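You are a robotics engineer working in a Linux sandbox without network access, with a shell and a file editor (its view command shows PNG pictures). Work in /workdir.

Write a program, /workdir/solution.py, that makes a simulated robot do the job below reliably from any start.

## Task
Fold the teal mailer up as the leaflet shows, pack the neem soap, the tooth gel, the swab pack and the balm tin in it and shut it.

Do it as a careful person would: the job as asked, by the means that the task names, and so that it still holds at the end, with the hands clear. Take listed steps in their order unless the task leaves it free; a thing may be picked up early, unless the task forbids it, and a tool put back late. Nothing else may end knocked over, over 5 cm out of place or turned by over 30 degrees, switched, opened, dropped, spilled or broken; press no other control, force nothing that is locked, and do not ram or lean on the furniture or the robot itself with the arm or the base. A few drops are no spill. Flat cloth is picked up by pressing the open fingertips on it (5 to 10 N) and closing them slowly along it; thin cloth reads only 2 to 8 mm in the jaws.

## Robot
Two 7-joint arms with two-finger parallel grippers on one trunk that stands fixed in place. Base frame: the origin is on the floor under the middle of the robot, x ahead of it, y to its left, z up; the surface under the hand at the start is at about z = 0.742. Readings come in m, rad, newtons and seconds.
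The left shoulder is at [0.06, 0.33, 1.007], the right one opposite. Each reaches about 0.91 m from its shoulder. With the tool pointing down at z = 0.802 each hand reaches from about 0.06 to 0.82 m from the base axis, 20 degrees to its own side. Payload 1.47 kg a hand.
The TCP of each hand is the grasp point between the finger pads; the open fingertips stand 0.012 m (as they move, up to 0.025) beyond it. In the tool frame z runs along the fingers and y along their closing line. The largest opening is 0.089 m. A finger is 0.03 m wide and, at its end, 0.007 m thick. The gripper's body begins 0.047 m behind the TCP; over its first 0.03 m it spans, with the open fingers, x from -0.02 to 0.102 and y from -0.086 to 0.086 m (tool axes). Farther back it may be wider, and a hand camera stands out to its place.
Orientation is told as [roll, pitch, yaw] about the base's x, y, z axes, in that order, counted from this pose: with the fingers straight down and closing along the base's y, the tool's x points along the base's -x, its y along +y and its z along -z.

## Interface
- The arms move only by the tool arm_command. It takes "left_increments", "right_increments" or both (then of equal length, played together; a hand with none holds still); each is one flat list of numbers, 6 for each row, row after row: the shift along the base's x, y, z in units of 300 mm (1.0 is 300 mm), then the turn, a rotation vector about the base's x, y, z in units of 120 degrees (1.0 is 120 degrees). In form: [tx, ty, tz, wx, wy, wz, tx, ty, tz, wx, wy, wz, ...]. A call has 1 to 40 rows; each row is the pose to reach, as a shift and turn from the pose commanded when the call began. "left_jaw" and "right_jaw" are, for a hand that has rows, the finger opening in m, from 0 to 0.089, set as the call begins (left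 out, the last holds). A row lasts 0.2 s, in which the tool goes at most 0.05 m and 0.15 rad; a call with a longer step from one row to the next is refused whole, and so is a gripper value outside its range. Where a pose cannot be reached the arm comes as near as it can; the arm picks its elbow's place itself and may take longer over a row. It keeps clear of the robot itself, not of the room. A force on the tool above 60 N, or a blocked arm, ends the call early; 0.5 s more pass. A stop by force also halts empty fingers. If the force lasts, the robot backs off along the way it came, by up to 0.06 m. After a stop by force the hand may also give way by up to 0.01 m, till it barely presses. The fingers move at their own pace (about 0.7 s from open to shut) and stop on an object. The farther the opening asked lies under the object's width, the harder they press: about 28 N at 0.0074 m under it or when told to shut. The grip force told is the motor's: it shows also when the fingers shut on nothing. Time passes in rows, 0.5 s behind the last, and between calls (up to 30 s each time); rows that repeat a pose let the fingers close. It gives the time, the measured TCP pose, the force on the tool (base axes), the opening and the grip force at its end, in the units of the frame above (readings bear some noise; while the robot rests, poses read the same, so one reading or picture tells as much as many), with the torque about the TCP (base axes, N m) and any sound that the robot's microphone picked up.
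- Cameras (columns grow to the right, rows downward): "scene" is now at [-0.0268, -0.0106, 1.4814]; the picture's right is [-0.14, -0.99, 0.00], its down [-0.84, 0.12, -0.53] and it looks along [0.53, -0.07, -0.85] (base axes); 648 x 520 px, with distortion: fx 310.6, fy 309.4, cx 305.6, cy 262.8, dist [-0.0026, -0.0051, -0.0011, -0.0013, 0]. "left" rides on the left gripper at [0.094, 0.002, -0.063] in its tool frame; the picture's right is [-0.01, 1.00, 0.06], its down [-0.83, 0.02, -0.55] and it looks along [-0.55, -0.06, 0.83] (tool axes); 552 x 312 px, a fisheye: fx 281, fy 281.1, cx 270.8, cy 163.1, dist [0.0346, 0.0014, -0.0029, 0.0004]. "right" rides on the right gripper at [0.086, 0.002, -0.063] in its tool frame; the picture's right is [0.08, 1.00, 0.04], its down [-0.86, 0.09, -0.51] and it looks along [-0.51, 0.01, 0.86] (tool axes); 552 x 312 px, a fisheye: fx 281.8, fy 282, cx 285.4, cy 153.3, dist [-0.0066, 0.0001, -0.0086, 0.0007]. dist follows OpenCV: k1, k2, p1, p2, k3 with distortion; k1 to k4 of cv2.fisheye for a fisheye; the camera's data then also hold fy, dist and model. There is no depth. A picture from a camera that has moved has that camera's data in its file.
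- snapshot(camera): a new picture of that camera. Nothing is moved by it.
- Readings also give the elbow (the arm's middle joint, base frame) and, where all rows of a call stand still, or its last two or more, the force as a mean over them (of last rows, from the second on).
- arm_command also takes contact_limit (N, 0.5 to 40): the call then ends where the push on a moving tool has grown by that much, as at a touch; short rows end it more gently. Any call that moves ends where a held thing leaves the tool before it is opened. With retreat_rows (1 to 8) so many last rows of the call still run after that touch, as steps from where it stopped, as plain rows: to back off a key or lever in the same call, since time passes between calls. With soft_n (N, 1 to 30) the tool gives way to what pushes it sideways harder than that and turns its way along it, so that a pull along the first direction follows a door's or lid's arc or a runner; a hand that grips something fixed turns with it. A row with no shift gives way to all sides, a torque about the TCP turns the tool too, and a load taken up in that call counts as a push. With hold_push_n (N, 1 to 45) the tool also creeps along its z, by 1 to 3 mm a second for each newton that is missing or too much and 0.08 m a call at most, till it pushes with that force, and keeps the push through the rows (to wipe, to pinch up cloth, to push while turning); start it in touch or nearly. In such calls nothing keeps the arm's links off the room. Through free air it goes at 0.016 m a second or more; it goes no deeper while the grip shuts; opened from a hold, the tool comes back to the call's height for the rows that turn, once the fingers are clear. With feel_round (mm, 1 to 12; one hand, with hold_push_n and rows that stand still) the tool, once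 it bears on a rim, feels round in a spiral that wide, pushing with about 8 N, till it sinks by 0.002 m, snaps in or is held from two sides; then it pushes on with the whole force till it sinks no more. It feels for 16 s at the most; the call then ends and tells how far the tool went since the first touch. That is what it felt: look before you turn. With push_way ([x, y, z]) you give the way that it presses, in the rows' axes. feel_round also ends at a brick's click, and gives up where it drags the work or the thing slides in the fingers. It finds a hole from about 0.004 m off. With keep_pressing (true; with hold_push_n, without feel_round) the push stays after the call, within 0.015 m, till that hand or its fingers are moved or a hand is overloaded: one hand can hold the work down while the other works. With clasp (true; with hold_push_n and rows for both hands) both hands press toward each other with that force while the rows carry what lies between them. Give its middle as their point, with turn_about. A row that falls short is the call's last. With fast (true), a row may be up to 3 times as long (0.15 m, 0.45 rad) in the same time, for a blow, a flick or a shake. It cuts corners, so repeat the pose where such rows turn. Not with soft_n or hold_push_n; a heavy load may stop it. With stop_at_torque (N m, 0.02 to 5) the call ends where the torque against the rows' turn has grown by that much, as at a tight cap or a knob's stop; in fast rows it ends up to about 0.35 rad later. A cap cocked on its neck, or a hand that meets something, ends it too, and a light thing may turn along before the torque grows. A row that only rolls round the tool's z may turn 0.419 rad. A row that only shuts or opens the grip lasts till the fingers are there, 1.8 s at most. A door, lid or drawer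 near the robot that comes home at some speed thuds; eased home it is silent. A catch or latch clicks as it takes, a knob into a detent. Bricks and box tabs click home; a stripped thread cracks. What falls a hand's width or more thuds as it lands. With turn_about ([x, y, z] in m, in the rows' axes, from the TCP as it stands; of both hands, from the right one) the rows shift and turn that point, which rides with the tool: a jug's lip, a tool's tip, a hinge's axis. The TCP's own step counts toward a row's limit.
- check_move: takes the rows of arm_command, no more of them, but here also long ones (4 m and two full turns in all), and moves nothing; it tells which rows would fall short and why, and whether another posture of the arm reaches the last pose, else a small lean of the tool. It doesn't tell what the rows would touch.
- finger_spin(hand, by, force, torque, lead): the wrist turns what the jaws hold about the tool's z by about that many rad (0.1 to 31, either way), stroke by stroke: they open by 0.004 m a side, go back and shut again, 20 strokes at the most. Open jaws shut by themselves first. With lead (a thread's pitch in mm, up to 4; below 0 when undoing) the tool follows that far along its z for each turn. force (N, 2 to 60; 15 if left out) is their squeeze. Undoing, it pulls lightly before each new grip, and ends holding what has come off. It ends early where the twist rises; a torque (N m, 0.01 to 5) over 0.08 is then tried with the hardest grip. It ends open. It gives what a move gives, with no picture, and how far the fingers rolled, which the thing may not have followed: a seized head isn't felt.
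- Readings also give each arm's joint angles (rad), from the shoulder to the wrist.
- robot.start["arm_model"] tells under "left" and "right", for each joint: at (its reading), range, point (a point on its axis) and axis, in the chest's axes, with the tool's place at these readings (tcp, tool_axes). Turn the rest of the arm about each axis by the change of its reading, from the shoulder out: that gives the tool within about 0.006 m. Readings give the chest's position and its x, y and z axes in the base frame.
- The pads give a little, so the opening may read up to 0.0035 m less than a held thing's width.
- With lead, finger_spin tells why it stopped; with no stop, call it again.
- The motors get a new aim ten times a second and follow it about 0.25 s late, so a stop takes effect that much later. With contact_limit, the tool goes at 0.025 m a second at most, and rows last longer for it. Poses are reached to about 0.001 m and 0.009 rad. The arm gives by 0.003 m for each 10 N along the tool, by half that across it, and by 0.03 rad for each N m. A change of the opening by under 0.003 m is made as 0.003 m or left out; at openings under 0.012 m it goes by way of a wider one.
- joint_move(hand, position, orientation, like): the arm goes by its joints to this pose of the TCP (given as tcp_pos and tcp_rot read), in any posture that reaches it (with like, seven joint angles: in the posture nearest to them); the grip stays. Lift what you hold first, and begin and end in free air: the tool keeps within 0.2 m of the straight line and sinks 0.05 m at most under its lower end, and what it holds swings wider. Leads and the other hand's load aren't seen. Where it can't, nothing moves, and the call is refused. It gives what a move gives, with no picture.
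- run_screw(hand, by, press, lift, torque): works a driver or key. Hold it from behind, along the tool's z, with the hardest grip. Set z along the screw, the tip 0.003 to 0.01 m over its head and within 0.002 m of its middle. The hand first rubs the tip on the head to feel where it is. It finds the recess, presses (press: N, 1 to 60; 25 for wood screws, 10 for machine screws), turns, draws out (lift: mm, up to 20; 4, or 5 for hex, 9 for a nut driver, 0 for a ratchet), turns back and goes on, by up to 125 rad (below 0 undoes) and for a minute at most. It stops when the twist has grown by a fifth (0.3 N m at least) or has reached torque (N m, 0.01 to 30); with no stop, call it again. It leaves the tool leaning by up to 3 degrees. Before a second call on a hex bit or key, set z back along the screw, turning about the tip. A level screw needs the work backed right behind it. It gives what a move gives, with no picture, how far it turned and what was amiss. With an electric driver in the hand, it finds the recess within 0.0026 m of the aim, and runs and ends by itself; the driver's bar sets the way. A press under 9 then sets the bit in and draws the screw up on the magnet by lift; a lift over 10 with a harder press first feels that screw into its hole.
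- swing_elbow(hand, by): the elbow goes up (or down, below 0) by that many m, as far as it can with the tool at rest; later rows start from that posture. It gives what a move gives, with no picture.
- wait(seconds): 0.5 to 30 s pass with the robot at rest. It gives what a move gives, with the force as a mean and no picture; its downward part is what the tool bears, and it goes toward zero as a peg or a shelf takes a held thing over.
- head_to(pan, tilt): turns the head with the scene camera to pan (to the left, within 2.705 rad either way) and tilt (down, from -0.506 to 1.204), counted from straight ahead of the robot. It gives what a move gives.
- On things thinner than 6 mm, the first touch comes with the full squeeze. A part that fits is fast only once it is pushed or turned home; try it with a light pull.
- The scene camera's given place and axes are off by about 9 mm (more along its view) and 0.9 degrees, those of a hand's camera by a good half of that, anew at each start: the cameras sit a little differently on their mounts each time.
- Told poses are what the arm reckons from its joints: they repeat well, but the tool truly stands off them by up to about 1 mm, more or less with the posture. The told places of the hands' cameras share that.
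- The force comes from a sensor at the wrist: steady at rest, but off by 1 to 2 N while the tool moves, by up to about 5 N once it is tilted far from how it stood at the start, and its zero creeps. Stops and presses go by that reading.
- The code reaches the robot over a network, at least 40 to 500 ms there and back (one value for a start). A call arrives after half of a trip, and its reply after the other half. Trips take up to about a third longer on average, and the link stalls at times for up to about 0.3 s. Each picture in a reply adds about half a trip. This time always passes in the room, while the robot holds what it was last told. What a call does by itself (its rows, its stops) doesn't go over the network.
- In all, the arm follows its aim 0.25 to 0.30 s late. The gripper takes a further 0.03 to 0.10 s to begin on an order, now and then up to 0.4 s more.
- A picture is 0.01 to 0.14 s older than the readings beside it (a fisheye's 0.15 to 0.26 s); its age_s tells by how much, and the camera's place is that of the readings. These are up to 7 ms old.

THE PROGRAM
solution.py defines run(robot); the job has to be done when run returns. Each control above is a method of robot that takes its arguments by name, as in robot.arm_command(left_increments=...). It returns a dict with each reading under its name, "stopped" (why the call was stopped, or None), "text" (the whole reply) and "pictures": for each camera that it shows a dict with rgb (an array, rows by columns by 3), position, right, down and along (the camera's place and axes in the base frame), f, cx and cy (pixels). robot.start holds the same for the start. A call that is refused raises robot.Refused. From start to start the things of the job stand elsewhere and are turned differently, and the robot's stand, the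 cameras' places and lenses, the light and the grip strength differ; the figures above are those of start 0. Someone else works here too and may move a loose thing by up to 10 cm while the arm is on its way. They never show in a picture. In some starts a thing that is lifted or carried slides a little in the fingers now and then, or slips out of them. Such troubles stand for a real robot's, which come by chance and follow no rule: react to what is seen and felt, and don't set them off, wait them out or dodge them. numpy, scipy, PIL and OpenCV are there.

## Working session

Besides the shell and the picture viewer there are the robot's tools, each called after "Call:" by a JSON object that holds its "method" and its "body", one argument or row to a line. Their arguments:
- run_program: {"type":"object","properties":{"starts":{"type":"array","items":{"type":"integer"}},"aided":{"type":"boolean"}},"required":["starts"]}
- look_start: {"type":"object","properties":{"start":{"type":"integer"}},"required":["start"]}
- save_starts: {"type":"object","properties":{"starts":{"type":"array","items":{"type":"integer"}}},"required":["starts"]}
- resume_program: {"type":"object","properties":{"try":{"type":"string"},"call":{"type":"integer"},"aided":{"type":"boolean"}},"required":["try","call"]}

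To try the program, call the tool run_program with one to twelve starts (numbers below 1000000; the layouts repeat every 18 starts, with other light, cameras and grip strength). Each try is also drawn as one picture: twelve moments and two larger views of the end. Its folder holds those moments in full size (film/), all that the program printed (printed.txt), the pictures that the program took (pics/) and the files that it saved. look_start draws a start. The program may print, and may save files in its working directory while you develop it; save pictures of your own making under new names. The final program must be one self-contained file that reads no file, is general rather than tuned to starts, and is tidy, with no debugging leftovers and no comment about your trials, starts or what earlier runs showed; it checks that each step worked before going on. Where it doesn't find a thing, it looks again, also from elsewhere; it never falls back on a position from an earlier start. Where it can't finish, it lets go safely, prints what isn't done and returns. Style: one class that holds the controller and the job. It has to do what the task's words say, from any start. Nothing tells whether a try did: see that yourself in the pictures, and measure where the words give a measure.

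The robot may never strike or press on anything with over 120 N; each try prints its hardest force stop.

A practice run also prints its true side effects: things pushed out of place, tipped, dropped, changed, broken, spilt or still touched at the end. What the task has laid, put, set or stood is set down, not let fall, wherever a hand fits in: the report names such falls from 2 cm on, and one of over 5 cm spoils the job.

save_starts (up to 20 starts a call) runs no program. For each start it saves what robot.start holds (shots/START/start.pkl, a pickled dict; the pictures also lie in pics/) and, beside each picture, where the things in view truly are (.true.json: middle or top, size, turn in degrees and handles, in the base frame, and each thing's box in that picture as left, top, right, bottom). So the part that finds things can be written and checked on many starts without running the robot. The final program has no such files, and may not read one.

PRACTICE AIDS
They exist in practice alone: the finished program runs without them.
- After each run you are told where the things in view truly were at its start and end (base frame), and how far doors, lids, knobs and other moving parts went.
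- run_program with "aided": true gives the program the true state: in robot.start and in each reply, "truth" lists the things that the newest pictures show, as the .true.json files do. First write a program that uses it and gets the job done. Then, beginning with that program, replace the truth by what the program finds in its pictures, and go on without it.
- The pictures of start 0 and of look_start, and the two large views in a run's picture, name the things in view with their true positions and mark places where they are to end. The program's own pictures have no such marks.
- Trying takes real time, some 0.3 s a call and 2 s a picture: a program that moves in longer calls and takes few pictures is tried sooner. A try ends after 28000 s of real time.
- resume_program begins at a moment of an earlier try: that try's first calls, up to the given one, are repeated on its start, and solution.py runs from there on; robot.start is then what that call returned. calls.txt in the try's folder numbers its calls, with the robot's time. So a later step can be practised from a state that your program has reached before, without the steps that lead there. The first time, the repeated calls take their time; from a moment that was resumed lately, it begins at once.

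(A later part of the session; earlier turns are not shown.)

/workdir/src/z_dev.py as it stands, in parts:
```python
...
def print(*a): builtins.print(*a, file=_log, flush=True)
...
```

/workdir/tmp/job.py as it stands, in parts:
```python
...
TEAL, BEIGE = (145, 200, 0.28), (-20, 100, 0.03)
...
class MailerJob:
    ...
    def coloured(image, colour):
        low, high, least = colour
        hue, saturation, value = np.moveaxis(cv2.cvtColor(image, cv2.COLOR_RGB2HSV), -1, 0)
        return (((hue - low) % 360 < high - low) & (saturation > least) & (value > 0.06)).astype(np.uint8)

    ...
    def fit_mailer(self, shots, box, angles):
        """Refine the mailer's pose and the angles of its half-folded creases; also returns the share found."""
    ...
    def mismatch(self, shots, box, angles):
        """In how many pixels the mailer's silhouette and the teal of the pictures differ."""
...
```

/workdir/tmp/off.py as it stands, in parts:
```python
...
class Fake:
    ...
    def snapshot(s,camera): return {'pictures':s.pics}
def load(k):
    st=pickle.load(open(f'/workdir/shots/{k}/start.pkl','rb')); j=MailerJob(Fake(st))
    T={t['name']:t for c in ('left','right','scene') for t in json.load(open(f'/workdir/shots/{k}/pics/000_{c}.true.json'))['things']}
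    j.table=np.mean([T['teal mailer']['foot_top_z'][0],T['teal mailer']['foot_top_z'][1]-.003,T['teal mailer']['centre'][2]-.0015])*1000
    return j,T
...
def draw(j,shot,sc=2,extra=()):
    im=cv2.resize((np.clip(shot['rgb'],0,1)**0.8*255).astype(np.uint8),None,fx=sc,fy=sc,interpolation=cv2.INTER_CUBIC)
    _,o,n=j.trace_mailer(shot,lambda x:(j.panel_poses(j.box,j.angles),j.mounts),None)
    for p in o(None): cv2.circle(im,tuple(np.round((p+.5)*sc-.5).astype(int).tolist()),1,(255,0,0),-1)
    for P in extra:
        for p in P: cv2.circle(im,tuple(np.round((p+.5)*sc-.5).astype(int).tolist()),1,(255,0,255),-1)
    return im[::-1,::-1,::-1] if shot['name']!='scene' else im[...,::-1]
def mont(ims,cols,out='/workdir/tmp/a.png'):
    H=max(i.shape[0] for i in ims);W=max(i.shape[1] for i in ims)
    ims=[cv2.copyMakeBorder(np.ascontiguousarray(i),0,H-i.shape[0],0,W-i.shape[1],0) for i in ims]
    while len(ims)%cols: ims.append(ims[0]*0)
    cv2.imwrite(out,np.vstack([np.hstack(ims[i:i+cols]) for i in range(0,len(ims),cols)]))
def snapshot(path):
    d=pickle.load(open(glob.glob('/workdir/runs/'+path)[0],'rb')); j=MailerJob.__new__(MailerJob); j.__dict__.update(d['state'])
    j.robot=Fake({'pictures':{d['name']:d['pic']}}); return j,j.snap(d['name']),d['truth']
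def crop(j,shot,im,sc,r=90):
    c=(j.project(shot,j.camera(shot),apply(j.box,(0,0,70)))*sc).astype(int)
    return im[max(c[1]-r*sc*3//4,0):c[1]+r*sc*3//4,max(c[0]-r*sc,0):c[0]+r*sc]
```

View /workdir/tmp/a.png

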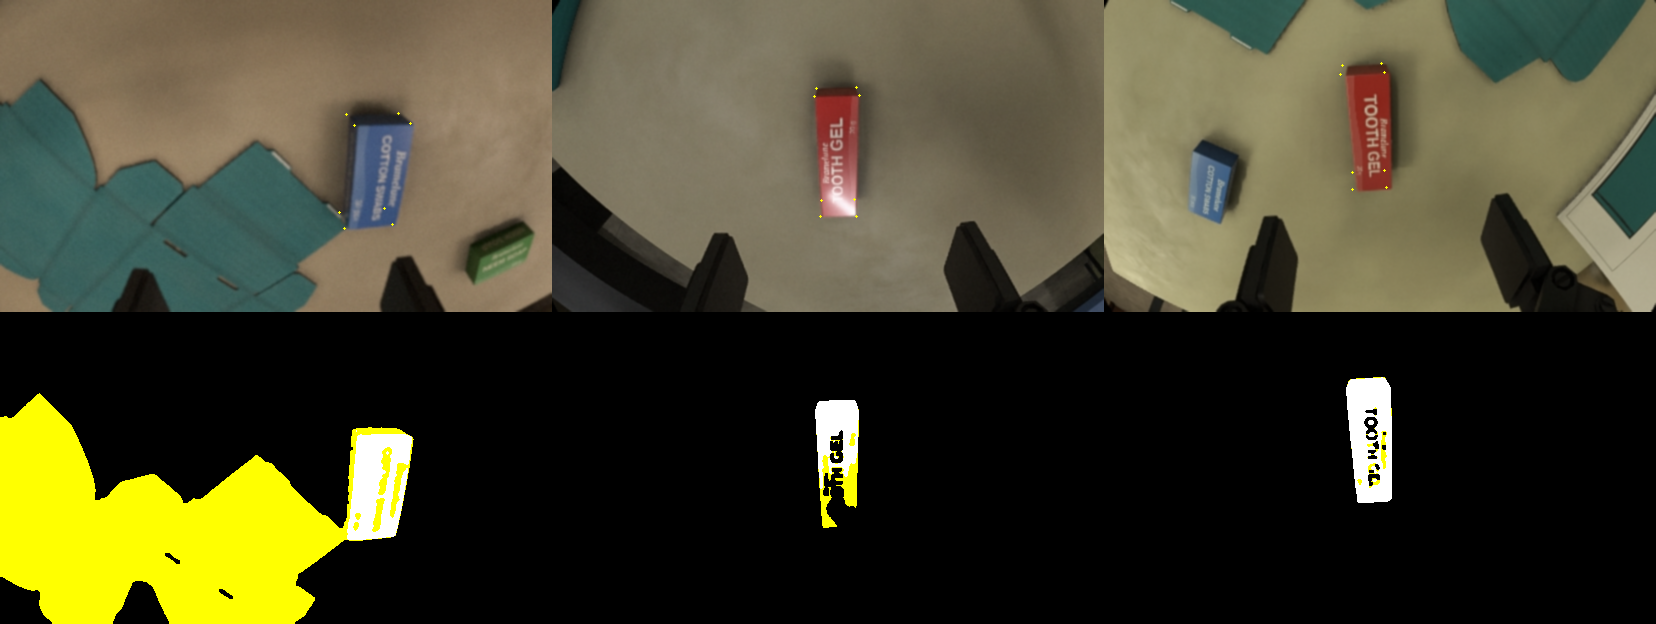

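```bash
cd /workdir && grep -h calib runs/05*/log.txt; cat > tmp/t1.py <<'E'
from off import *
sh=[]
for f in sorted(glob.glob('/workdir/runs/059_start1/s0[0-3]*'))[:7]:
    j,s,T=snapshot(f[14:]); sh.append(s); print(f[-14:],end=' ')
j,_,_=snapshot('059_start1/s041*'); print(j.mounts)
ims=[draw(j,s,1) for s in sh[:6]]
sh2=[]
for n in (187,188,189):
    k,s,T=snapshot(f'059_start1/s{n}*'); sh2.append(s)
ears=('front ear',-1),('back ear',-1)
for a in (89,-15):
  for b in (89,-15):
    bx,an,share=k.fit_mailer(sh2,k.box,{**k.angles,ears[0]:a,ears[1]:b}); print(a,b,share,[k.mismatch([s],bx,an) for s in sh2],{n:round(v) for n,v in an.items() if v})
    if a==b==89: keep=bx,an
k.box,k.angles=keep
ims+=[crop(k,sh2[0],draw(k,sh2[0],2),2,104)]+[draw(k,s,1) for s in sh2[1:]]
mont(ims,3)
E
cd tmp && python3 t1.py
```

```text
  calib 0.9261962692619627 table 743.0 [0.742] sag -0.3 err [ 0.4 -0.4] 0.9
  calib 0.9261962692619627 table 730.9 [0.731] sag 0.2 err [ 0.3 -0.6] -0.1
  calib 0.9246353322528363 table 743.0 [0.742] sag -0.4 err [ 0.4 -0.4] 1.0
  calib 0.9228269699431356 table 730.9 [0.731] sag 0.2 err [ 0.2 -0.5] -0.3
  calib 0.9080553295362083 table 743.7 [0.743] sag 0.9 err [1.4 2. ] 0.7
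  calib 0.9326845093268451 table 733.0 [0.733] sag 0.0 err [0.3 0. ] 0.5
  calib 0.9500396510705789 table 744.9 [0.745] sag 0.5 err [-0.8  1.6] 0.6
  calib 0.9382716049382716 table 746.6 [0.746] sag 0.1 err [0.  1.1] 0.3
s004_scene.pkl s011_right.pkl s014_right.pkl s017_right.pkl /s025_left.pkl /s028_left.pkl /s031_left.pkl {'scene': array([  2.9 ,   5.87, -22.67,  -0.84,  -0.06,  -0.96]), 'left': array([-6.34,  5.49, -3.76,  0.05, -0.32, -0.98]), 'right': array([-0.72,  2.97, -2.07,  0.33, -0.53, -1.31])}
89 89 0.671875 [np.int64(3060), np.int64(3361), np.int64(4548)] {'front': 84, 'back': 90, ('front ear', 1): 86, ('back ear', 1): 88, ('front ear', -1): 86, ('back ear', -1): 93}
89 -15 0.6637806637806638 [np.int64(3132), np.int64(3356), np.int64(4476)] {'front': 84, 'back': 90, ('front ear', 1): 86, ('back ear', 1): 88, ('front ear', -1): 86, ('back ear', -1): -15}
-15 89 0.6642651296829971 [np.int64(3066), np.int64(3362), np.int64(5446)] {'front': 84, 'back': 90, ('front ear', 1): 86, ('back ear', 1): 88, ('front ear', -1): -7, ('back ear', -1): 93}
-15 -15 0.6500732064421669 [np.int64(3131), np.int64(3361), np.int64(5388)] {'front': 84, 'back': 90, ('front ear', 1): 86, ('back ear', 1): 88, ('front ear', -1): -7, ('back ear', -1): -15}
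```

View /workdir/tmp/a.png

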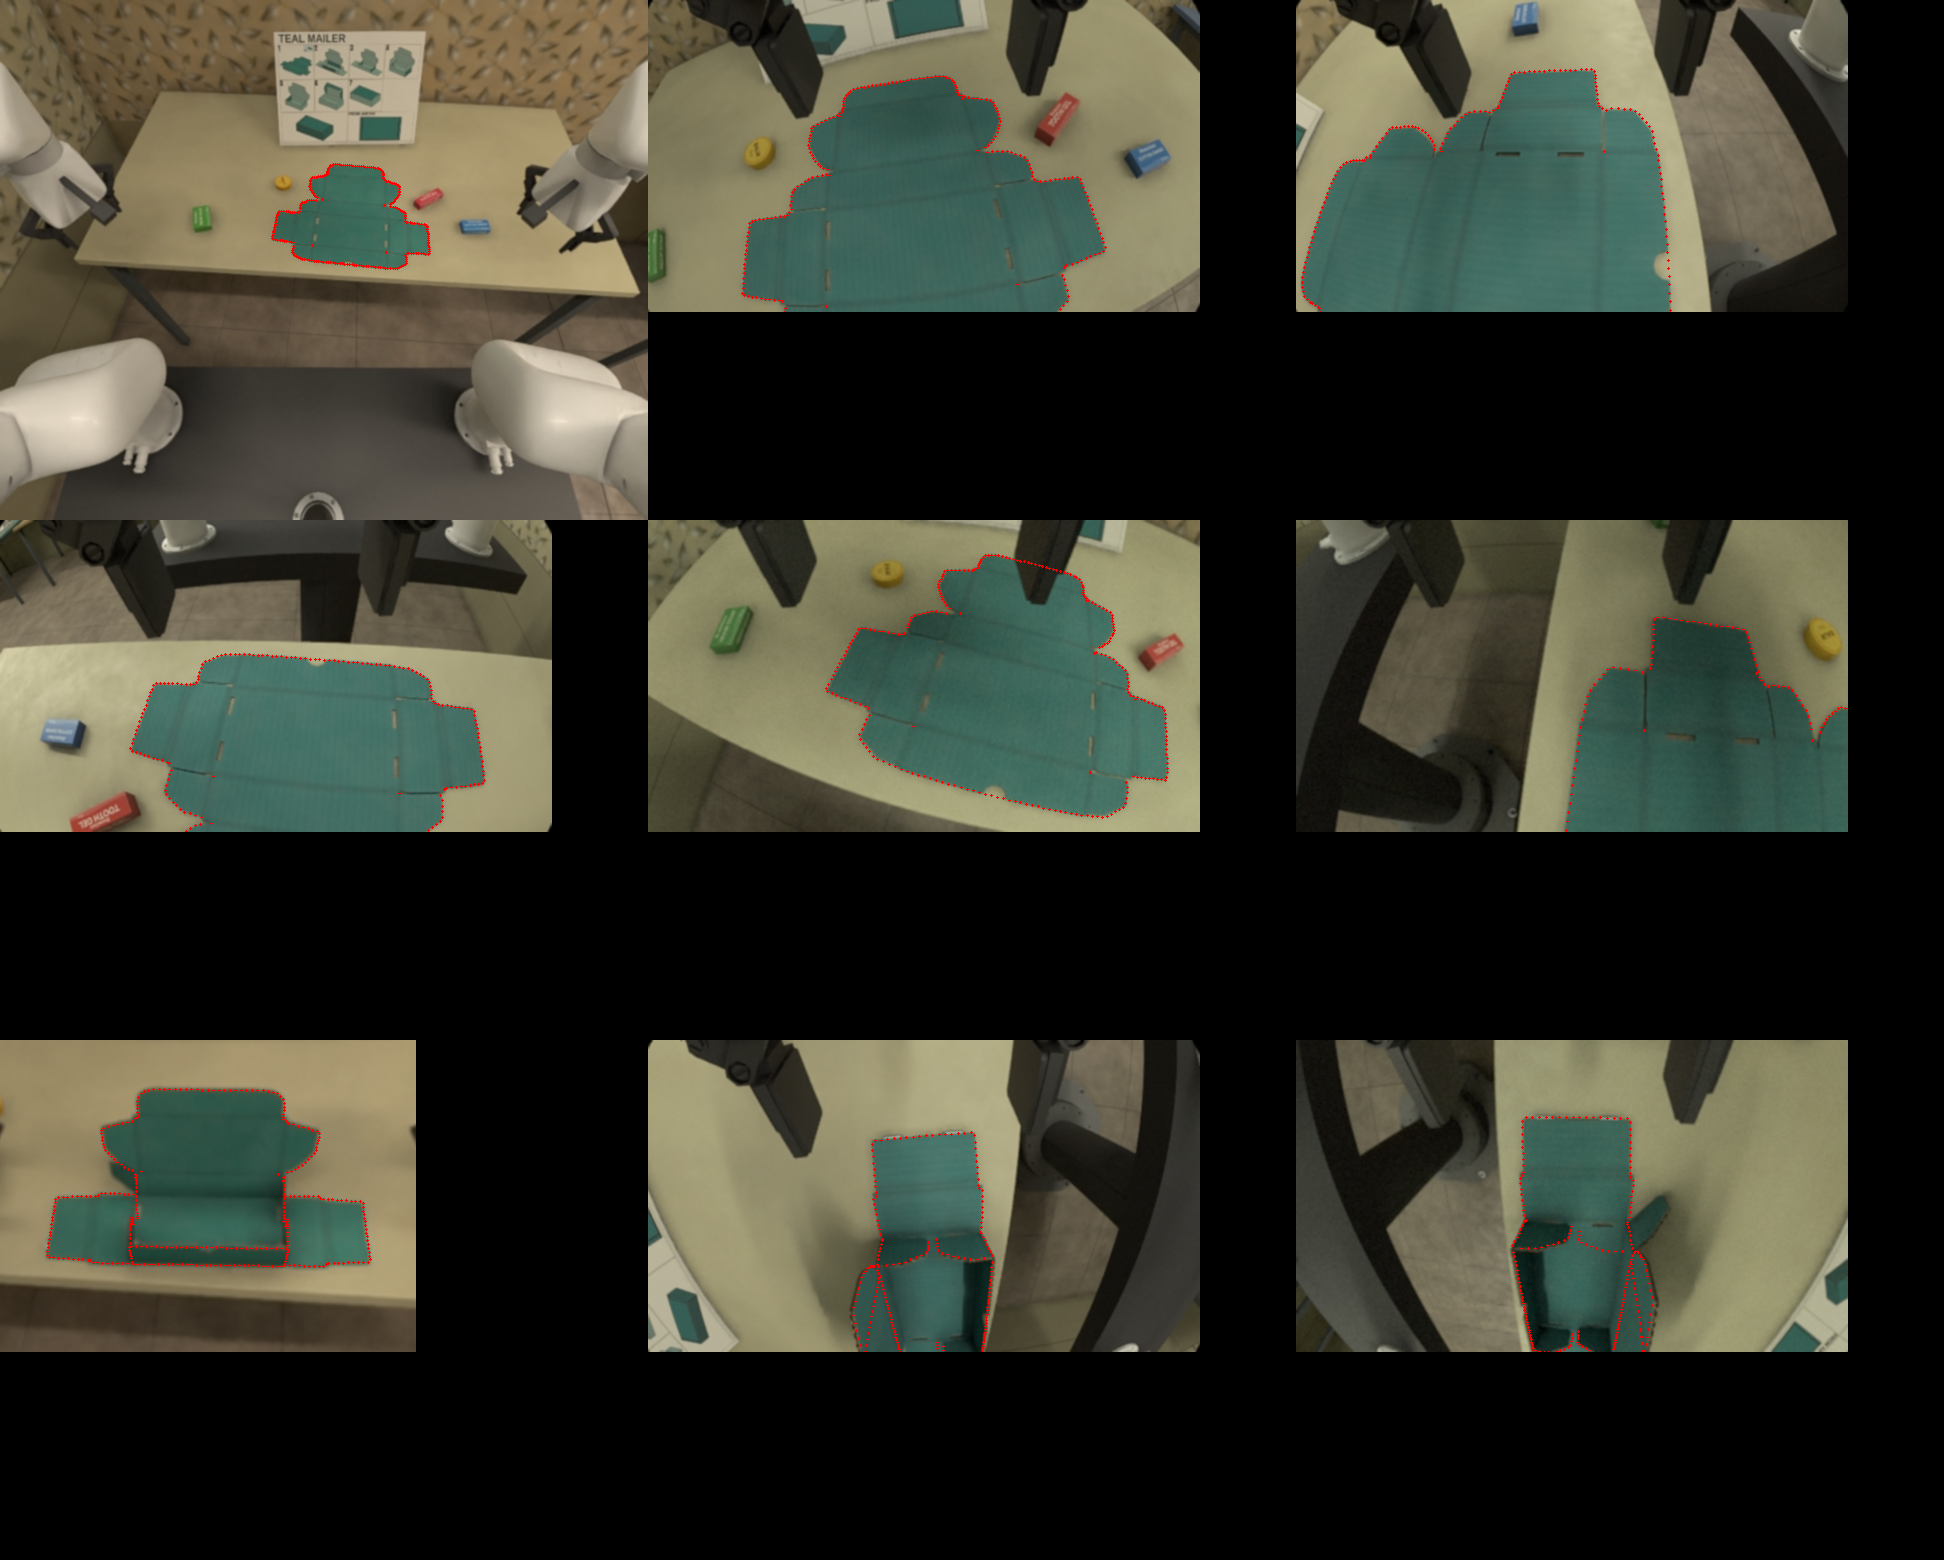

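```bash
cd /workdir && ./la 059_start1 | sed -n '/^## lift_lid/,/^LETGO/p' | cut -c1-170 | grep -vE "inspect|locate"; grep -ho "[LR]be=-[0-9]*" runs/059_start[358]/log.txt | tr '\n' ' '
```

```text
## lift_lid call 113 t=199
114 fold_back L[-237,-0,130]F[0,-1,0]w89g0 
115 fold_back L[-173,0,28]F[0,-1,0]w70g0 
116 fold_back L[-173,-1,11]F[0,-5,20]w72g7 
118 fold_back R[193,215,95]w89g0 
119 fold_back R[163,216,62]w5g3 
120 fold_back R[-13,-16,89]F[-1,0,1]w0g23 BW=130 LID=6
121 fold_back R[-14,33,35]F[0,1,3]w0g22 LID=1
122 fold_back R[-14,28,28]F[1,4,12]w0g22 BW=140 Lbe=-5
123 fold_back R[-14,27,27]F[2,2,13]w0g22 BW=142 Lbe=-11
124 fold_back R[-14,26,26]F[2,2,13]w0g22 BW=144 Lbe=-15
125 fold_back R[-14,26,25]F[2,1,15]w0g22 Lbe=-19
126 fold_back R[-14,25,24]F[3,0,17]w0g23 BW=146 Lbe=-22
127 fold_back R[-14,25,24]F[3,-1,18]w0g22 Lbe=-26
128 fold_back R[-14,24,23]F[4,-1,19]w0g22 BW=149 Lbe=-28
129 fold_back R[-14,24,23]F[4,-2,21]w0g22 Lbe=-31
130 fold_back R[-14,24,22]F[5,-2,22]w0g23 BW=150 Lbe=-35 Rbe=-35
131 fold_back R[-14,23,21]F[5,-3,23]w0g23 BW=152 Lbe=-41 Rbe=-41
132 fold_back R[-14,23,19]F[6,-5,24]w0g22 BW=155 Lbe=-50 Rbe=-50
133 fold_back R[-14,21,16]F[4,-5,21]w0g23 BW=160 FW=78 LID=-6 Lbe=-72 Rbe=-72
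134 fold_back R[61,106,164]w0g23 LID=2 Lbe=-38 Rbe=-38
135 fold_back R[229,0,120]F[-1,0,0]w0g23 
136 fold_back L[-185,0,62]F[1,-1,-1]w70g0  stopped in row 3 (left hand): the held thing left the tool; 
137 fold_back L[-232,0,124]F[1,-1,0]w70g0 R[230,-1,119]F[-1,0,0]w0g23 
## fold_back call 143 t=250
144 take_front L[-236,0,130]F[1,-1,0]w89g0 
146 take_front L[-29,-54,70]F[1,-1,0]w40g0 BW=96
147 take_front L[-30,-53,27]F[1,-1,0]w40g0 
148 take_front L[-30,-53,26]F[0,-1,1]w3g25 BW=94 FW=88
150 take_front L[-28,-52,26]F[-2,-3,6]w3g25 M[2,0,0]y-1t0 
151 fold_ears L[-29,-52,26]F[1,-1,5]w3g25 R[239,-0,128]w89g0 
152 fold_ears R[103,-96,13]w0g20 
153 fold_ears R[65,-21,12]w0g20 BW=93 Rfe=155
154 fold_ears R[172,-33,13]w0g20 Rfe=90
155 fold_ears L[-28,-52,26]F[-1,-3,8]w3g25 R[105,96,12]w0g21 
156 fold_ears R[64,23,12]F[0,-1,0]w0g20 BW=88 Rbe=158 Rwg=0
157 fold_ears L[-28,-52,25]F[0,-1,4]w3g25 R[172,32,13]w0g21 Rbe=92
158 fold_ears R[230,0,120]w0g20 
159 leave_front L[-29,-53,25]F[1,-1,0]w30g0 FW=84
160 leave_front L[-230,-0,119]F[1,-1,0]w30g0 
## fold_ears 1 call 166 t=307
167 take_front R[237,-0,130]w88g0 
169 take_front R[30,-55,69]w40g0 
170 take_front R[30,-53,26]w40g0 
171 take_front R[29,-53,25]w3g25 FW=88
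173 take_front R[30,-52,25]F[3,-3,9]w3g26 
174 fold_ears L[-239,0,127]F[1,-2,0]w89g0 R[30,-52,25]F[1,0,3]w3g25 
175 fold_ears L[-103,-96,12]F[1,-1,0]w0g23 
176 fold_ears L[-65,-21,13]F[1,-1,0]w0g22 R[30,-52,25]F[1,-1,5]w3g25 Lfe=154
177 fold_ears L[-173,-33,13]F[1,-1,0]w0g22 Lfe=89
178 fold_ears L[-103,95,13]F[0,-1,0]w0g23 BW=92 Lbe=-79
179 fold_ears L[-63,23,13]F[1,-1,0]w0g22 R[30,-52,25]F[1,-1,4]w3g25 BW=89 Lbe=-41
180 fold_ears L[-171,33,12]F[1,-2,0]w0g23 
181 fold_ears L[-229,-0,120]F[1,-1,0]w0g23 R[30,-52,24]F[2,-1,6]w3g26 
182 leave_front R[30,-52,25]w30g0 FW=84
183 leave_front R[230,-0,119]w30g0 
LETGO the left ears do not stand in ['fold_ears:989']
Lbe=-1 Lbe=-8 Lbe=-15 Lbe=-20 Lbe=-25 Lbe=-29 Lbe=-33 Lbe=-38 Lbe=-46 Rbe=-46 Lbe=-57 Rbe=-57 Lbe=-73 Rbe=-73 Lbe=-40 Rbe=-40 Rbe=-36 Lbe=-76 Lbe=-11 Lbe=-19 Lbe=-24 Lbe=-28 Lbe=-29 Rbe=-29 Lbe=-35 Rbe=-35 Lbe=-49 Rbe=-49 Lbe=-61 Rbe=-61 Lbe=-32 Rbe=-32 Lbe=-1 Lbe=-11 Lbe=-20 Lbe=-25 Lbe=-28 Lbe=-32 Lbe=-39 Rbe=-39 Lbe=-53 Rbe=-53 Lbe=-64 Rbe=-64 Lbe=-34 Rbe=-34 
```

```bash
cd /workdir && for r in 3 8 5; do ./la 059_start$r | sed -n '/^## fold_wing -1/,/^LETGO the right hand/p' | cut -c1-170 | grep -vE "inspect" | sed -E 's# [0-9]+(/[0-9]+)+##' | head -48; done
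```

```text
## fold_wing -1 call 464 t=938
  locate 470 [470.5  -1] 0.3 err [0.5 0] 0.3 [90, -2] 
471 lower_lid R[230,-0,220]F[-1,0,0]w40g0 
472 lower_lid R[150,50,221]F[0,0,-1]w40g0 
  locate 473 [471.8  -2] 0.4 err [ 1.8 -0] 0.4 [90] 
474 lower_lid R[-0,49,176]F[-1,1,0]w40g0 
475 lower_lid R[0,50,153]F[0,-1,4]w40g0 TUCK=91
476 lower_lid R[-0,-49,69]F[-1,1,1]w40g0 BW=92 LID=79 TUCK=79
477 lower_lid R[-0,-49,68]F[-1,0,1]w40g0 
478 lower_lid R[200,-25,180]F[0,0,-1]w40g0 
  locate 483 [474.3  -1] 0.6 err [ 0.3 -0] -0.4 [90, 48] LID=47
484 tuck_lid L[-229,5,130]F[0,1,0]w88g0 
485 tuck_lid L[-0,89,31]F[0,1,-1]w60g0 NEARl0.5|1.4|0.1|0.4|0.2|1.9|0.5 
486 tuck_lid L[-0,66,28]F[0,1,0]w60g0 
487 tuck_lid R[199,-36,181]F[0,0,-1]w88g0 
  locate 488 [475.7  -1] 0.7 81 err [ 1.7 -0] -0.3 [90] 
489 tuck_lid R[-0,-36,171]F[-1,0,-1]w50g0 
490 tuck_lid R[-0,-36,121]F[-1,0,0]w50g0 
491 tuck_lid R[0,-25,102]F[-1,0,0]w50g0 
492 tuck_lid R[-0,-19,60]F[-1,-3,0]w51g1 LID=72 TUCK=116
493 tuck_lid R[0,-31,66]F[0,1,4]w51g3 M[-1,-9,1]y0t0 LID=70 TUCK=103
494 tuck_lid R[-0,-39,60]F[-1,0,0]w50g1 M[-1,-15,1]y0t0 LID=77 TUCK=100 stopped in row 3 (right hand): the held thing left the tool;
495 tuck_lid L[-0,64,28]F[0,1,0]w60g0 R[-0,-48,56]F[-1,4,5]w50g2 M[-1,-22,1]y0t0 LID=82 TUCK=97
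496 tuck_lid R[-0,-47,54]F[2,0,15]w52g7 
497 tuck_lid R[0,-53,112]F[0,0,-1]w50g0 M[-1,-25,1]y0t0 LID=50 TUCK=81 stopped in row 3 (right hand): the held thing left the tool;
498 tuck_lid L[-0,64,28]F[0,1,0]w60g0 R[228,0,121]F[-1,0,-1]w50g0 
499 tuck_lid L[-228,1,123]F[1,1,0]w60g0 
  locate 505 [451.1  -1] 0.7 err [ 0.1 -0] -0.3 [90, 37] 
LETGO the lid does not stay shut ['shut_lid:1270']
506 release R[241,24,126]F[-1,0,-1]w88g0 
507 let_go R[319,24,210]F[-1,0,0]w88g0 
508 release L[-239,24,125]F[1,1,0]w88g0 
509 let_go L[-317,24,210]F[0,1,0]w88g0 
510 let_go R[397,-116,247]F[-1,0,0]w88g0 
511 let_go L[-402,-106,247]F[1,1,0]w88g0 
the lid does not stay shut; trying again
  locate 517 [451.5  -1] 0.6 err [ 0.5 -0] -0.4 [90, 51] 
518 tuck_lid L[-229,6,131]F[0,1,0]w88g0 
519 tuck_lid L[-0,90,32]F[0,1,0]w60g0 
520 tuck_lid L[0,66,28]F[0,1,0]w60g0 
521 tuck_lid R[200,-40,176]F[-1,0,0]w88g0 
  locate 522 [452.  -2.] 0.5 79 err [ 1. -1.] -0.5 [90] 
523 tuck_lid R[-0,-40,165]F[-1,1,0]w50g0 
524 tuck_lid R[-0,-40,116]F[-1,0,0]w50g0 
525 tuck_lid R[0,-28,98]F[-1,0,0]w50g0 
526 tuck_lid R[-0,-18,59]F[0,-2,0]w50g2 LID=71 TUCK=115
527 tuck_lid R[0,-31,64]F[-1,0,2]w50g2 M[0,-8,1]y0t0 LID=73 TUCK=102
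528 tuck_lid R[-0,-49,56]F[-1,4,6]w50g3 M[0,-22,1]y-1t0 LID=83 TUCK=96
## fold_wing -1 call 515 t=1012
  locate 521 [469.   -2] -0.2 err [1.  0] -0.2 [90, -1] 
522 lower_lid R[230,-0,220]F[0,1,0]w40g0 
523 lower_lid R[149,49,220]F[-1,0,0]w40g0 
  locate 524 [470.3  -2] -0.3 89 err [2.3 0] -0.3 [90] 
525 lower_lid R[-0,50,175]w40g0 
526 lower_lid R[-0,50,153]F[0,0,4]w40g0 TUCK=91
527 lower_lid R[0,-49,68]F[-1,1,2]w40g0 LID=79 TUCK=78
528 lower_lid R[0,-49,68]F[0,0,1]w40g0 
529 lower_lid R[200,-25,180]F[-1,1,0]w40g0 
  locate 535 [468.8  -2] -0.3 err [0.8 0] -0.3 [90, 48] LID=47
536 tuck_lid L[-229,6,130]w89g0 
537 tuck_lid L[-0,90,32]F[0,0,1]w60g0 
538 tuck_lid L[-0,66,28]w60g0 
539 tuck_lid R[199,-37,180]F[0,1,0]w89g0 
  locate 540 [470.2  -2] -0.4 85 err [2.2 0] -0.4 [90] 
541 tuck_lid R[-0,-36,170]F[0,1,0]w50g0 
542 tuck_lid R[-0,-37,120]F[-1,0,0]w50g0 
543 tuck_lid R[0,-25,101]w50g0 
544 tuck_lid R[-0,-18,60]F[-1,1,2]w51g2 LID=66 TUCK=116
545 tuck_lid R[0,-32,64]F[1,2,2]w50g1 M[1,-6,1]y0t0 LID=74 TUCK=102
546 tuck_lid R[-0,-47,57]F[0,6,8]w51g5 M[1,-10,1]y0t0 LID=82 TUCK=96
547 tuck_lid R[-0,-45,56]F[3,5,16]w52g5 
548 tuck_lid R[229,0,122]w50g0 M[2,-14,1]y0t0 
549 tuck_lid L[-230,1,122]w60g0 
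  locate 555 [456.2  -3. ] 0.0  [90, 82] 
LETGO the lid does not stay shut ['shut_lid:1270']
556 release R[240,12,126]w89g0 
557 let_go R[318,12,211]F[0,1,0]w89g0 
558 release L[-241,16,125]w89g0 
559 let_go L[-319,16,211]w89g0 
560 let_go R[397,-116,247]w89g0 
561 let_go L[-403,-116,246]w89g0 
the lid does not stay shut; trying again
  locate 567 [456.5  -2] -0.1  [90, 84] 
568 tuck_lid L[-230,6,130]F[-1,0,0]w89g0 
569 tuck_lid L[-0,90,33]w60g0 
570 tuck_lid L[0,66,28]w60g0 
571 tuck_lid R[200,-67,112]w89g0 NEARr0.3|-0.5|0.0|3.0|-1.3|0.2|-0.0 
  locate 572 [457.6  -2] 0.3 90  [90] 
573 tuck_lid R[-1,-61,104]F[0,1,0]w50g0 
574 tuck_lid R[-0,-41,97]F[0,1,0]w50g0  right hand out of reach, approached as far as the arm can: r
LETGO the right hand fell short of its aim ['shut_lid:1267', 'tuck_lid:1253', 'go:208', 'move:193', 'call:1346', 'call:168']
## fold_wing -1 call 552 t=1198
  locate 558 [470.    0] 0.2 err [-0.   0] 0.2 [90, -1] 
559 lower_lid R[230,0,220]F[1,0,0]w40g0 
560 lower_lid R[149,50,220]F[1,0,0]w40g0 
  locate 561 [470.6  -0] 0.3 85 err [ 0.6 -0] 0.3 [90] 
562 lower_lid R[0,49,176]F[1,-1,0]w40g0 
563 lower_lid R[-0,50,153]F[1,-1,3]w40g0 TUCK=91
564 lower_lid R[-0,-49,68]F[1,0,2]w40g0 LID=79 TUCK=79
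565 lower_lid R[-0,-49,68]F[1,-1,1]w40g1 
566 lower_lid R[200,-26,180]F[1,-1,-1]w40g0 
  locate 572 [469.3   0] 0.2 err [-0.7  0] 0.2 [90, 48] 
573 tuck_lid L[-229,6,130]w89g0 
574 tuck_lid L[0,90,32]F[1,0,0]w60g0 
575 tuck_lid L[-0,66,28]F[1,0,1]w60g0 
576 tuck_lid R[199,-36,181]w88g0 
  locate 577 [469.3  -0] 0.3 83 err [ 0.3 -0] 0.3 [90] 
578 tuck_lid R[-0,-36,171]F[1,0,0]w50g0 
579 tuck_lid R[-0,-36,121]F[1,0,0]w50g0 
580 tuck_lid R[-0,-25,102]F[1,0,0]w50g0 
581 tuck_lid R[-0,-18,59]F[1,-2,0]w51g1 LID=68 TUCK=115
582 tuck_lid R[0,-30,65]F[1,3,2]w51g2 M[1,-4,2]y-1t0 LID=72 TUCK=102
583 tuck_lid R[-0,-50,54]F[1,3,4]w51g3 M[1,-7,2]y-1t0 LID=86 TUCK=94
584 tuck_lid R[-0,-50,48]F[2,1,6]w51g2 LID=91 TUCK=88
585 tuck_lid R[230,0,122]F[1,0,0]w50g0 
586 tuck_lid L[-230,1,123]F[1,0,1]w60g0 
  locate 592 [461.8   0. ] -0.4  [90, 88] 
## shut_lid call 592 t=1290
593 attempt R[400,-119,247]F[1,0,0]w88g0 
594 attempt L[-399,-125,247]F[1,0,0]w89g0 
## stand_back call 594 t=1299
The mailer is folded, packed and shut.
## part() call 594 t=1299
## end call 594 t=1299
```

```bash
cd /workdir && for r in 8 5; do ./la 059_start$r | sed -n '/^## fold_side 1/,/^## fold_wing -1/p' | grep -E "swab\[|neem\[|toot\[|balm\[|content |squeeze" | cut -c1-130; done; python3 - <<'E'
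import json
for k in range(18):
    T={t['name']:t for c in ('left','right','scene') for t in json.load(open(f'/workdir/shots/{k}/pics/000_{c}.true.json'))['things']}
    print(k,*[[round(1000*x) for x in T[n]['size']] if n in T else None for n in ('swab pack','neem soap','balm tin','tooth gel')])
E
```

```text
335 squeeze L[-431,53,11]F[0,0,1]w87g1 
336 squeeze L[-431,52,7]F[0,0,1]w76g7 
341 stow L[32,17,71]w76g7 swab[32,24,73]y0t1 
342 stow L[32,18,34]w76g7 swab[32,24,36]y0t1 
343 stow L[40,29,34]w76g8 M[3,3,1]y0t0 swab[38,32,36]y0t1 
344 stow L[40,29,12]F[-1,-1,1]w76g7 swab[37,31,14]y0t1  stopped in row 10 (left hand): the force on the tool changed
350 spread L[-42,24,11]F[1,0,3]w66g0 swab[45,32,11]y0t0 
  content swab pack [86.2 53]
365 squeeze L[-314,-40,11]F[0,0,1]w68g0 
366 squeeze L[-314,-40,10]F[0,0,1]w65g0 
367 squeeze L[-314,-40,10]F[0,0,1]w62g0 
LETGO the jaws did not take the neem soap ['pack:1156', 'stow:1100', 'pick:698', 'squeeze:710']
378 squeeze L[-246,-55,11]F[0,0,1]w70g18 
383 stow L[-34,9,76]w70g18 neem[-34,21,74]y0t0 
384 stow L[-34,9,40]w70g18 neem[-34,20,38]y-1t0 
385 stow L[-42,20,39]w70g19 neem[-42,29,37]y0t0 
386 stow L[-41,19,15]F[0,-1,2]w70g18 neem[-41,28,12]y0t0 
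387 release L[-41,19,16]F[0,0,1]w75g0 M[-4,1,1]y-1t0 swab[48,32,11]y1t0 
  content neem soap [84.7 53]
  content swab pack [85.4 54]
401 squeeze R[397,145,7]w44g18 
406 stow R[47,-16,71]w44g18 balm[47,-17,72]y-61t0 
407 stow R[46,-16,34]w44g18 balm[47,-17,35]y-61t0 
408 stow R[51,-15,34]w44g18 balm[51,-17,36]y-61t0 
409 stow R[51,-16,10]w44g18 balm[51,-17,11]y-61t0  stopped in row 10 (right hand): the force on the tool change
  content neem soap [74.9 51]
  content swab pack [90.2 53]
  content balm tin [76.6 39]
424 squeeze R[334,-20,9]w27g5 
429 stow R[-32,-19,74]w27g5 toot[-34,-19,74]y1t0 
430 stow R[-32,-18,37]w27g5 toot[-34,-18,37]y0t0 
431 stow R[-32,-23,36]w27g5 toot[-34,-23,37]y0t0 
432 stow R[-32,-23,12]F[0,-1,1]w27g5 toot[-34,-23,12]y0t0 
434 stow R[-32,-24,88]w32g0 M[0,-5,1]y-0t0 toot[-33,-20,12]y-2t0 
  content neem soap [75.6 45]
  content tooth gel [81.4 39]
  content swab pack [87.6 48]
  content balm tin [75.7 45]
325 squeeze L[-435,92,8]F[1,0,1]w79g3 
330 stow L[31,16,72]w78g3 swab[33,22,75]y1t0 
331 stow L[30,17,35]F[1,0,0]w78g3 swab[32,23,37]y1t0 
332 stow L[39,27,35]w78g3 M[3,1,2]y0t0 swab[38,32,37]y0t0 
333 stow L[38,28,11]w78g3 M[5,2,2]y0t0 swab[36,31,14]y0t0  stopped in row 10 (left hand): the force on the tool changed
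339 spread L[-43,24,12]F[1,-1,1]w63g0 swab[41,31,13]y1t0 
  content swab pack [81.3 49]
354 squeeze L[-411,-47,11]F[1,0,1]w70g5 
359 stow L[-34,8,77]w70g4 neem[-33,21,75]y0t0 
360 stow L[-34,9,39]F[1,0,0]w70g5 neem[-33,21,38]y0t0 
361 stow L[-42,20,39]F[1,-1,0]w70g4 M[-1,3,2]y-1t0 neem[-41,28,38]y1t0 
362 stow L[-42,19,15]F[1,0,0]w70g4 neem[-40,28,14]y1t0 
363 release L[-42,19,16]F[1,0,0]w74g0 swab[44,31,13]y1t0 
  content neem soap [81.9 53]
  content swab pack [80.6 52]
380 squeeze R[420,-44,7]w49g21 
385 stow R[44,-17,72]F[0,-1,-1]w49g20 balm[44,-17,74]y23t0 
386 stow R[44,-17,35]F[0,-1,-1]w49g20 balm[44,-17,37]y23t0 
387 stow R[48,-17,35]F[0,0,-1]w49g21 balm[49,-17,37]y23t0 
388 stow R[48,-17,10]F[0,0,-1]w49g21 balm[48,-17,12]y23t0 
  content neem soap [74.5 50. ]
  content swab pack [89.3 51. ]
  content balm tin [80.1 39. ]
403 squeeze R[329,28,9]w28g4 
408 stow R[-31,-18,73]F[0,-1,-1]w27g4 toot[-33,-18,74]y0t0 
409 stow R[-31,-18,37]F[0,0,-1]w27g4 toot[-33,-19,37]y0t0 
410 stow R[-31,-24,37]F[0,0,-1]w27g4 toot[-33,-24,37]y0t0 
411 stow R[-31,-23,12]F[0,-1,-1]w27g4 toot[-33,-24,12]y0t0 
413 stow R[-31,-23,87]F[0,0,-1]w32g0 M[-2,-8,2]y-0t0 toot[-33,-19,12]y4t0 
  content neem soap [77.1 39]
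  content tooth gel [84.4 47]
  content swab pack [85.3 41]
  content balm tin [73.9 48]
458 fold_wing R[89,45,104]F[3,1,-2]w40g0 neem[-40,25,14]y1t0 Rwg=80
505 take_front R[29,-52,36]F[1,0,-1]w3g19 balm[49,-14,12]y24t0 
0 [73, 34, 17] [64, 40, 21] [49, 49, 19] [87, 26, 21]
1 [72, 34, 18] [73, 45, 20] [47, 47, 17] [86, 25, 21]
2 [71, 34, 19] [66, 41, 20] [46, 46, 19] [95, 28, 20]
3 [82, 39, 18] [70, 44, 19] [48, 48, 19] [89, 26, 20]
4 [77, 37, 19] [66, 41, 19] [48, 48, 19] [100, 29, 19]
5 [79, 38, 19] [69, 43, 20] [50, 50, 19] [94, 28, 19]
6 [73, 35, 19] [64, 39, 20] [47, 47, 18] [90, 26, 21]
7 [77, 37, 18] [66, 41, 20] [50, 50, 19] [87, 26, 19]
8 [79, 38, 18] [70, 43, 20] [45, 45, 18] [92, 27, 21]
9 [70, 33, 19] [67, 41, 20] [48, 48, 18] [93, 27, 19]
10 [79, 37, 18] [63, 39, 19] [47, 47, 19] [94, 28, 22]
11 [80, 38, 17] [69, 42, 19] [45, 45, 17] [86, 25, 20]
12 [71, 34, 17] [66, 41, 20] [52, 52, 18] [97, 28, 20]
13 [73, 35, 17] [64, 40, 20] [46, 46, 19] [91, 27, 19]
14 [74, 35, 19] [68, 42, 21] [47, 47, 18] [92, 27, 21]
15 [71, 34, 17] [67, 41, 19] [51, 51, 17] [98, 29, 19]
16 [77, 36, 19] [65, 40, 19] [45, 45, 18] [94, 28, 20]
17 [77, 36, 18] [69, 43, 19] [50, 50, 17] [95, 28, 19]
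```

```bash
cd /workdir && ./la 059_start5 | sed -n '/^## fold_flap/,/^## fold_wing -1/p' | grep -E "fold_wing|locate.*, |LETGO" | sed -E 's# [0-9]+(/[0-9]+)+##' | cut -c1-140; for r in 3 8; do ./la 059_start$r | sed -n '/^## fold_flap/,/^## fold_wing -1/p' | grep -E "w2[0-4]g|locate.*, " | sed -E 's# [0-9]+(/[0-9]+)+##' | cut -c1-140; done
```

```text
456 fold_wing R[242,0,120]w88g0 
457 fold_wing R[120,97,103]F[1,0,-1]w40g0 
458 fold_wing R[89,45,104]F[3,1,-2]w40g0 neem[-40,25,14]y1t0 Rwg=80
459 fold_wing R[45,53,104]F[1,-1,0]w40g0 Rwg=150
460 fold_wing R[43,47,104]F[1,0,-1]w30g0 LID=-3 Rwg=145
461 fold_wing R[40,43,103]F[2,1,-1]w21g1 LID=0 Rwg=153
462 fold_wing R[45,25,103]F[0,0,-1]w62g0 Rwg=89
463 fold_wing R[233,-0,120]w62g0 
  locate 471 [470.5   2] 0.4 err [0.5 0] 0.4 [90, 87] 
## fold_wing 1 call 471 t=1028
479 fold_wing L[-241,-0,120]F[1,0,0]w89g0 
480 fold_wing L[-121,98,104]F[1,0,0]w40g0 
481 fold_wing L[-90,45,103]F[-2,1,-1]w40g0 Lwg=83
482 fold_wing L[-46,54,103]F[0,-1,0]w40g1 Lwg=151
483 fold_wing L[-43,47,103]F[0,-1,0]w29g0 Lwg=149
484 fold_wing L[-40,44,103]F[-1,0,0]w20g1 LID=0 Lwg=155
485 fold_wing L[-45,26,103]F[1,0,0]w62g0 Lwg=91
486 fold_wing L[-233,-0,120]F[1,0,0]w62g0 
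  locate 494 [469.8  -0] -0.1 err [-0.2  0] -0.1 [90, 48] 
LETGO the left wing does not stay folded ['fold_wing:1209']
508 fold_wing L[-241,0,120]F[1,0,0]w88g0 
509 fold_wing L[-120,97,104]F[1,0,0]w40g0 
510 fold_wing L[-88,45,103]F[1,0,0]w40g0 
511 fold_wing L[-45,53,104]F[1,-1,1]w40g1 Lwg=151
512 fold_wing L[-42,47,103]w29g1 Lwg=148
513 fold_wing L[-40,43,103]w22g0 LID=0 Lwg=152
514 fold_wing L[-45,25,103]F[1,0,0]w62g0 Lwg=92
515 fold_wing L[-233,-0,119]F[1,0,0]w62g0 
  locate 523 [470.4  -0] -0.0 err [0.4 1] -0.0 [90, 86] 
LETGO the left wing does not stay folded ['fold_wing:1209']
537 fold_wing L[-242,0,120]F[1,0,0]w89g0 
538 fold_wing L[-121,97,104]w40g0 
539 fold_wing L[-88,45,104]w40g0 
540 fold_wing L[-45,54,104]F[0,-1,1]w40g1 Lwg=153
541 fold_wing L[-43,47,103]w29g0 Lwg=149
542 fold_wing L[-40,44,103]F[-1,0,0]w20g1 Lwg=155
543 fold_wing L[-45,25,103]F[1,0,0]w62g0 Lwg=92
544 fold_wing L[-233,-0,119]w62g0 
  locate 552 [470.1   0] 0.2 err [0.1 0] 0.2 [90, 88] 
## fold_wing -1 call 552 t=1198
431 fold_wing R[40,43,104]F[1,0,0]w20g1 Rwg=154
  locate 441 [470.    2] 0.1 err [ 1.  -0] 0.1 [90, 91] 
454 fold_wing L[-40,43,103]F[-2,1,0]w22g1 R[35,-52,36]F[2,-1,5]w3g26 Lwg=152
  locate 464 [470.7  -1] 0.3 err [0.7 0] 0.3 [90, 90] 
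482 fold_wing R[40,43,104]F[1,0,0]w22g1 LID=0 Rwg=152
  locate 492 [469.3   1] 0.1 err [0.3 0] 0.1 [90, 91] 
505 fold_wing L[-40,44,103]F[-1,1,0]w20g1 LID=1 Lwg=155
  locate 515 [469.1  -2] -0.2 err [1.1 0] -0.2 [90, 92] 
```

```bash
cd /workdir && cat > tmp/t1.py <<'E'
from off import *
sh2=[]
for n in (492,493,494):
    k,s,T=snapshot(f'059_start5/s{n}*'); sh2.append(s)
w=('wing',-1)
for a in (89,45,2):
    bx,an,share=k.fit_mailer(sh2,k.box,{**k.angles,w:a}); print(a,share,[k.mismatch([s],bx,an) for s in sh2],{n:round(v) for n,v in an.items() if v%90})
    if a==89: keep=bx,an
k.box,k.angles=keep
ims=[crop(k,sh2[0],draw(k,sh2[0],3),3,70)]+[draw(k,s,1) for s in sh2[1:]]
for s in sh2: s['rgb']=s['rgb']*(1-.0)+np.float32([.5,0,0])*(1-k.coloured(s['rgb'],TEAL))[...,None]
ims+=[crop(k,sh2[0],draw(k,sh2[0],3),3,70)]+[draw(k,s,1) for s in sh2[1:]]
mont(ims,3)
E
cd tmp && python3 t1.py
```

```text
89 0.75 [np.int64(3189), np.int64(9525), np.int64(10131)] {'lid': -1, 'flap': 78, ('wing', 1): 88, ('wing', -1): 87}
45 0.7159420289855073 [np.int64(3336), np.int64(9455), np.int64(10053)] {'lid': -1, 'flap': 76, ('wing', 1): 88, ('wing', -1): 48}
2 0.6759776536312849 [np.int64(3410), np.int64(9499), np.int64(11691)] {'lid': -1, 'flap': 77, ('wing', 1): 88, ('wing', -1): 2}
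```

View /workdir/tmp/a.png

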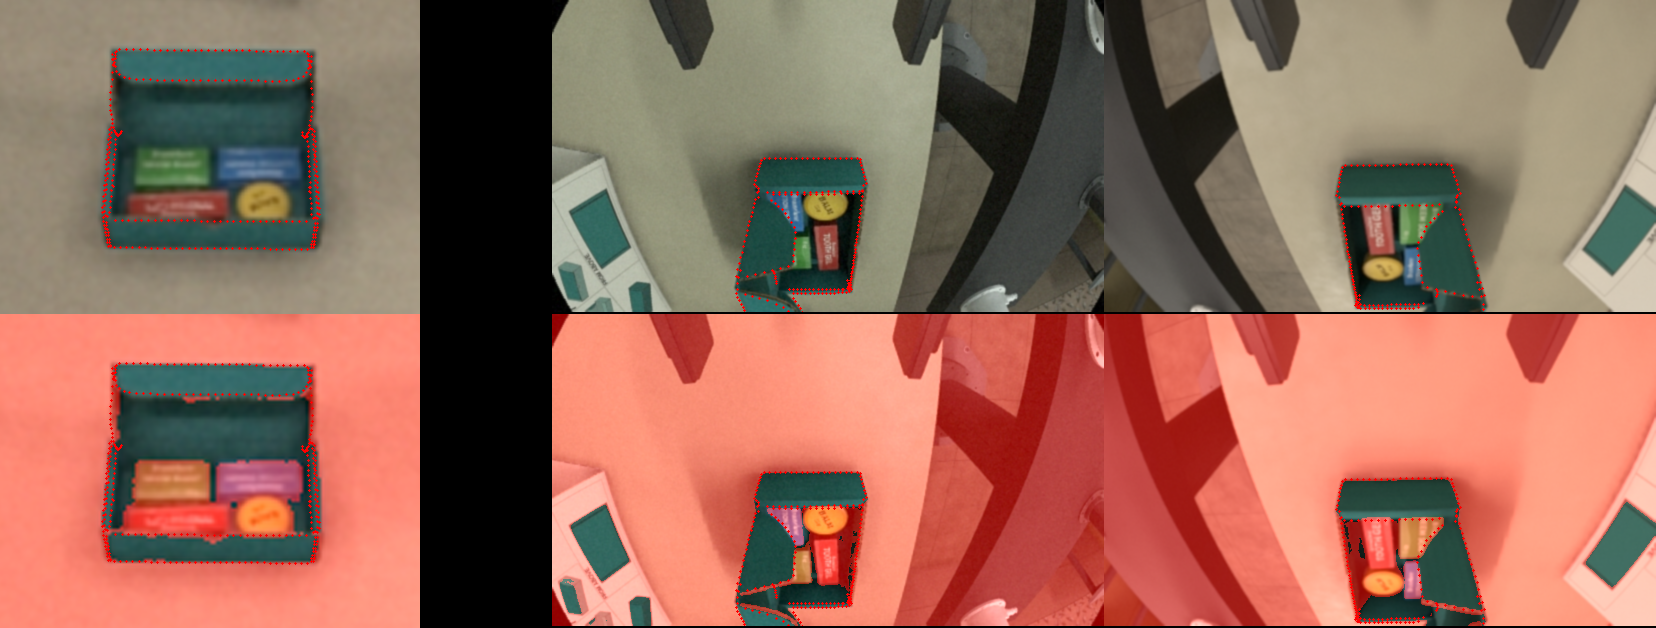

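```bash
cd /workdir && sed -n 334,338p runs/059_start8/calls.txt | cut -c1-220; grep -E "^33[3-6] " runs/059_start8/log.txt; sed -n 365,368p runs/059_start8/calls.txt | cut -c1-120
```

```text
334 668.0 s arm_command
335 670.1 s arm_command
336 671.9 s arm_command
337 673.5 s arm_command
338 678.7 s arm_command
333 pick:696 arm_c L[-431.4,53.2,35.6]F[0,0,1]w89g0 
334 pick:697 arm_c L[-431.8,53.6,10.7]F[0,0,1]w89g0 
335 squeeze:707 arm_c L[-431.9,53.6,11.1]F[0,0,1]w87g1 
336 squeeze:707 arm_c L[-431.7,52.3,7.2]F[0,0,1]w76g7 
365 725.6 s arm_command
366 727.0 s arm_command
367 728.4 s arm_command
368 730.0 s arm_command
```

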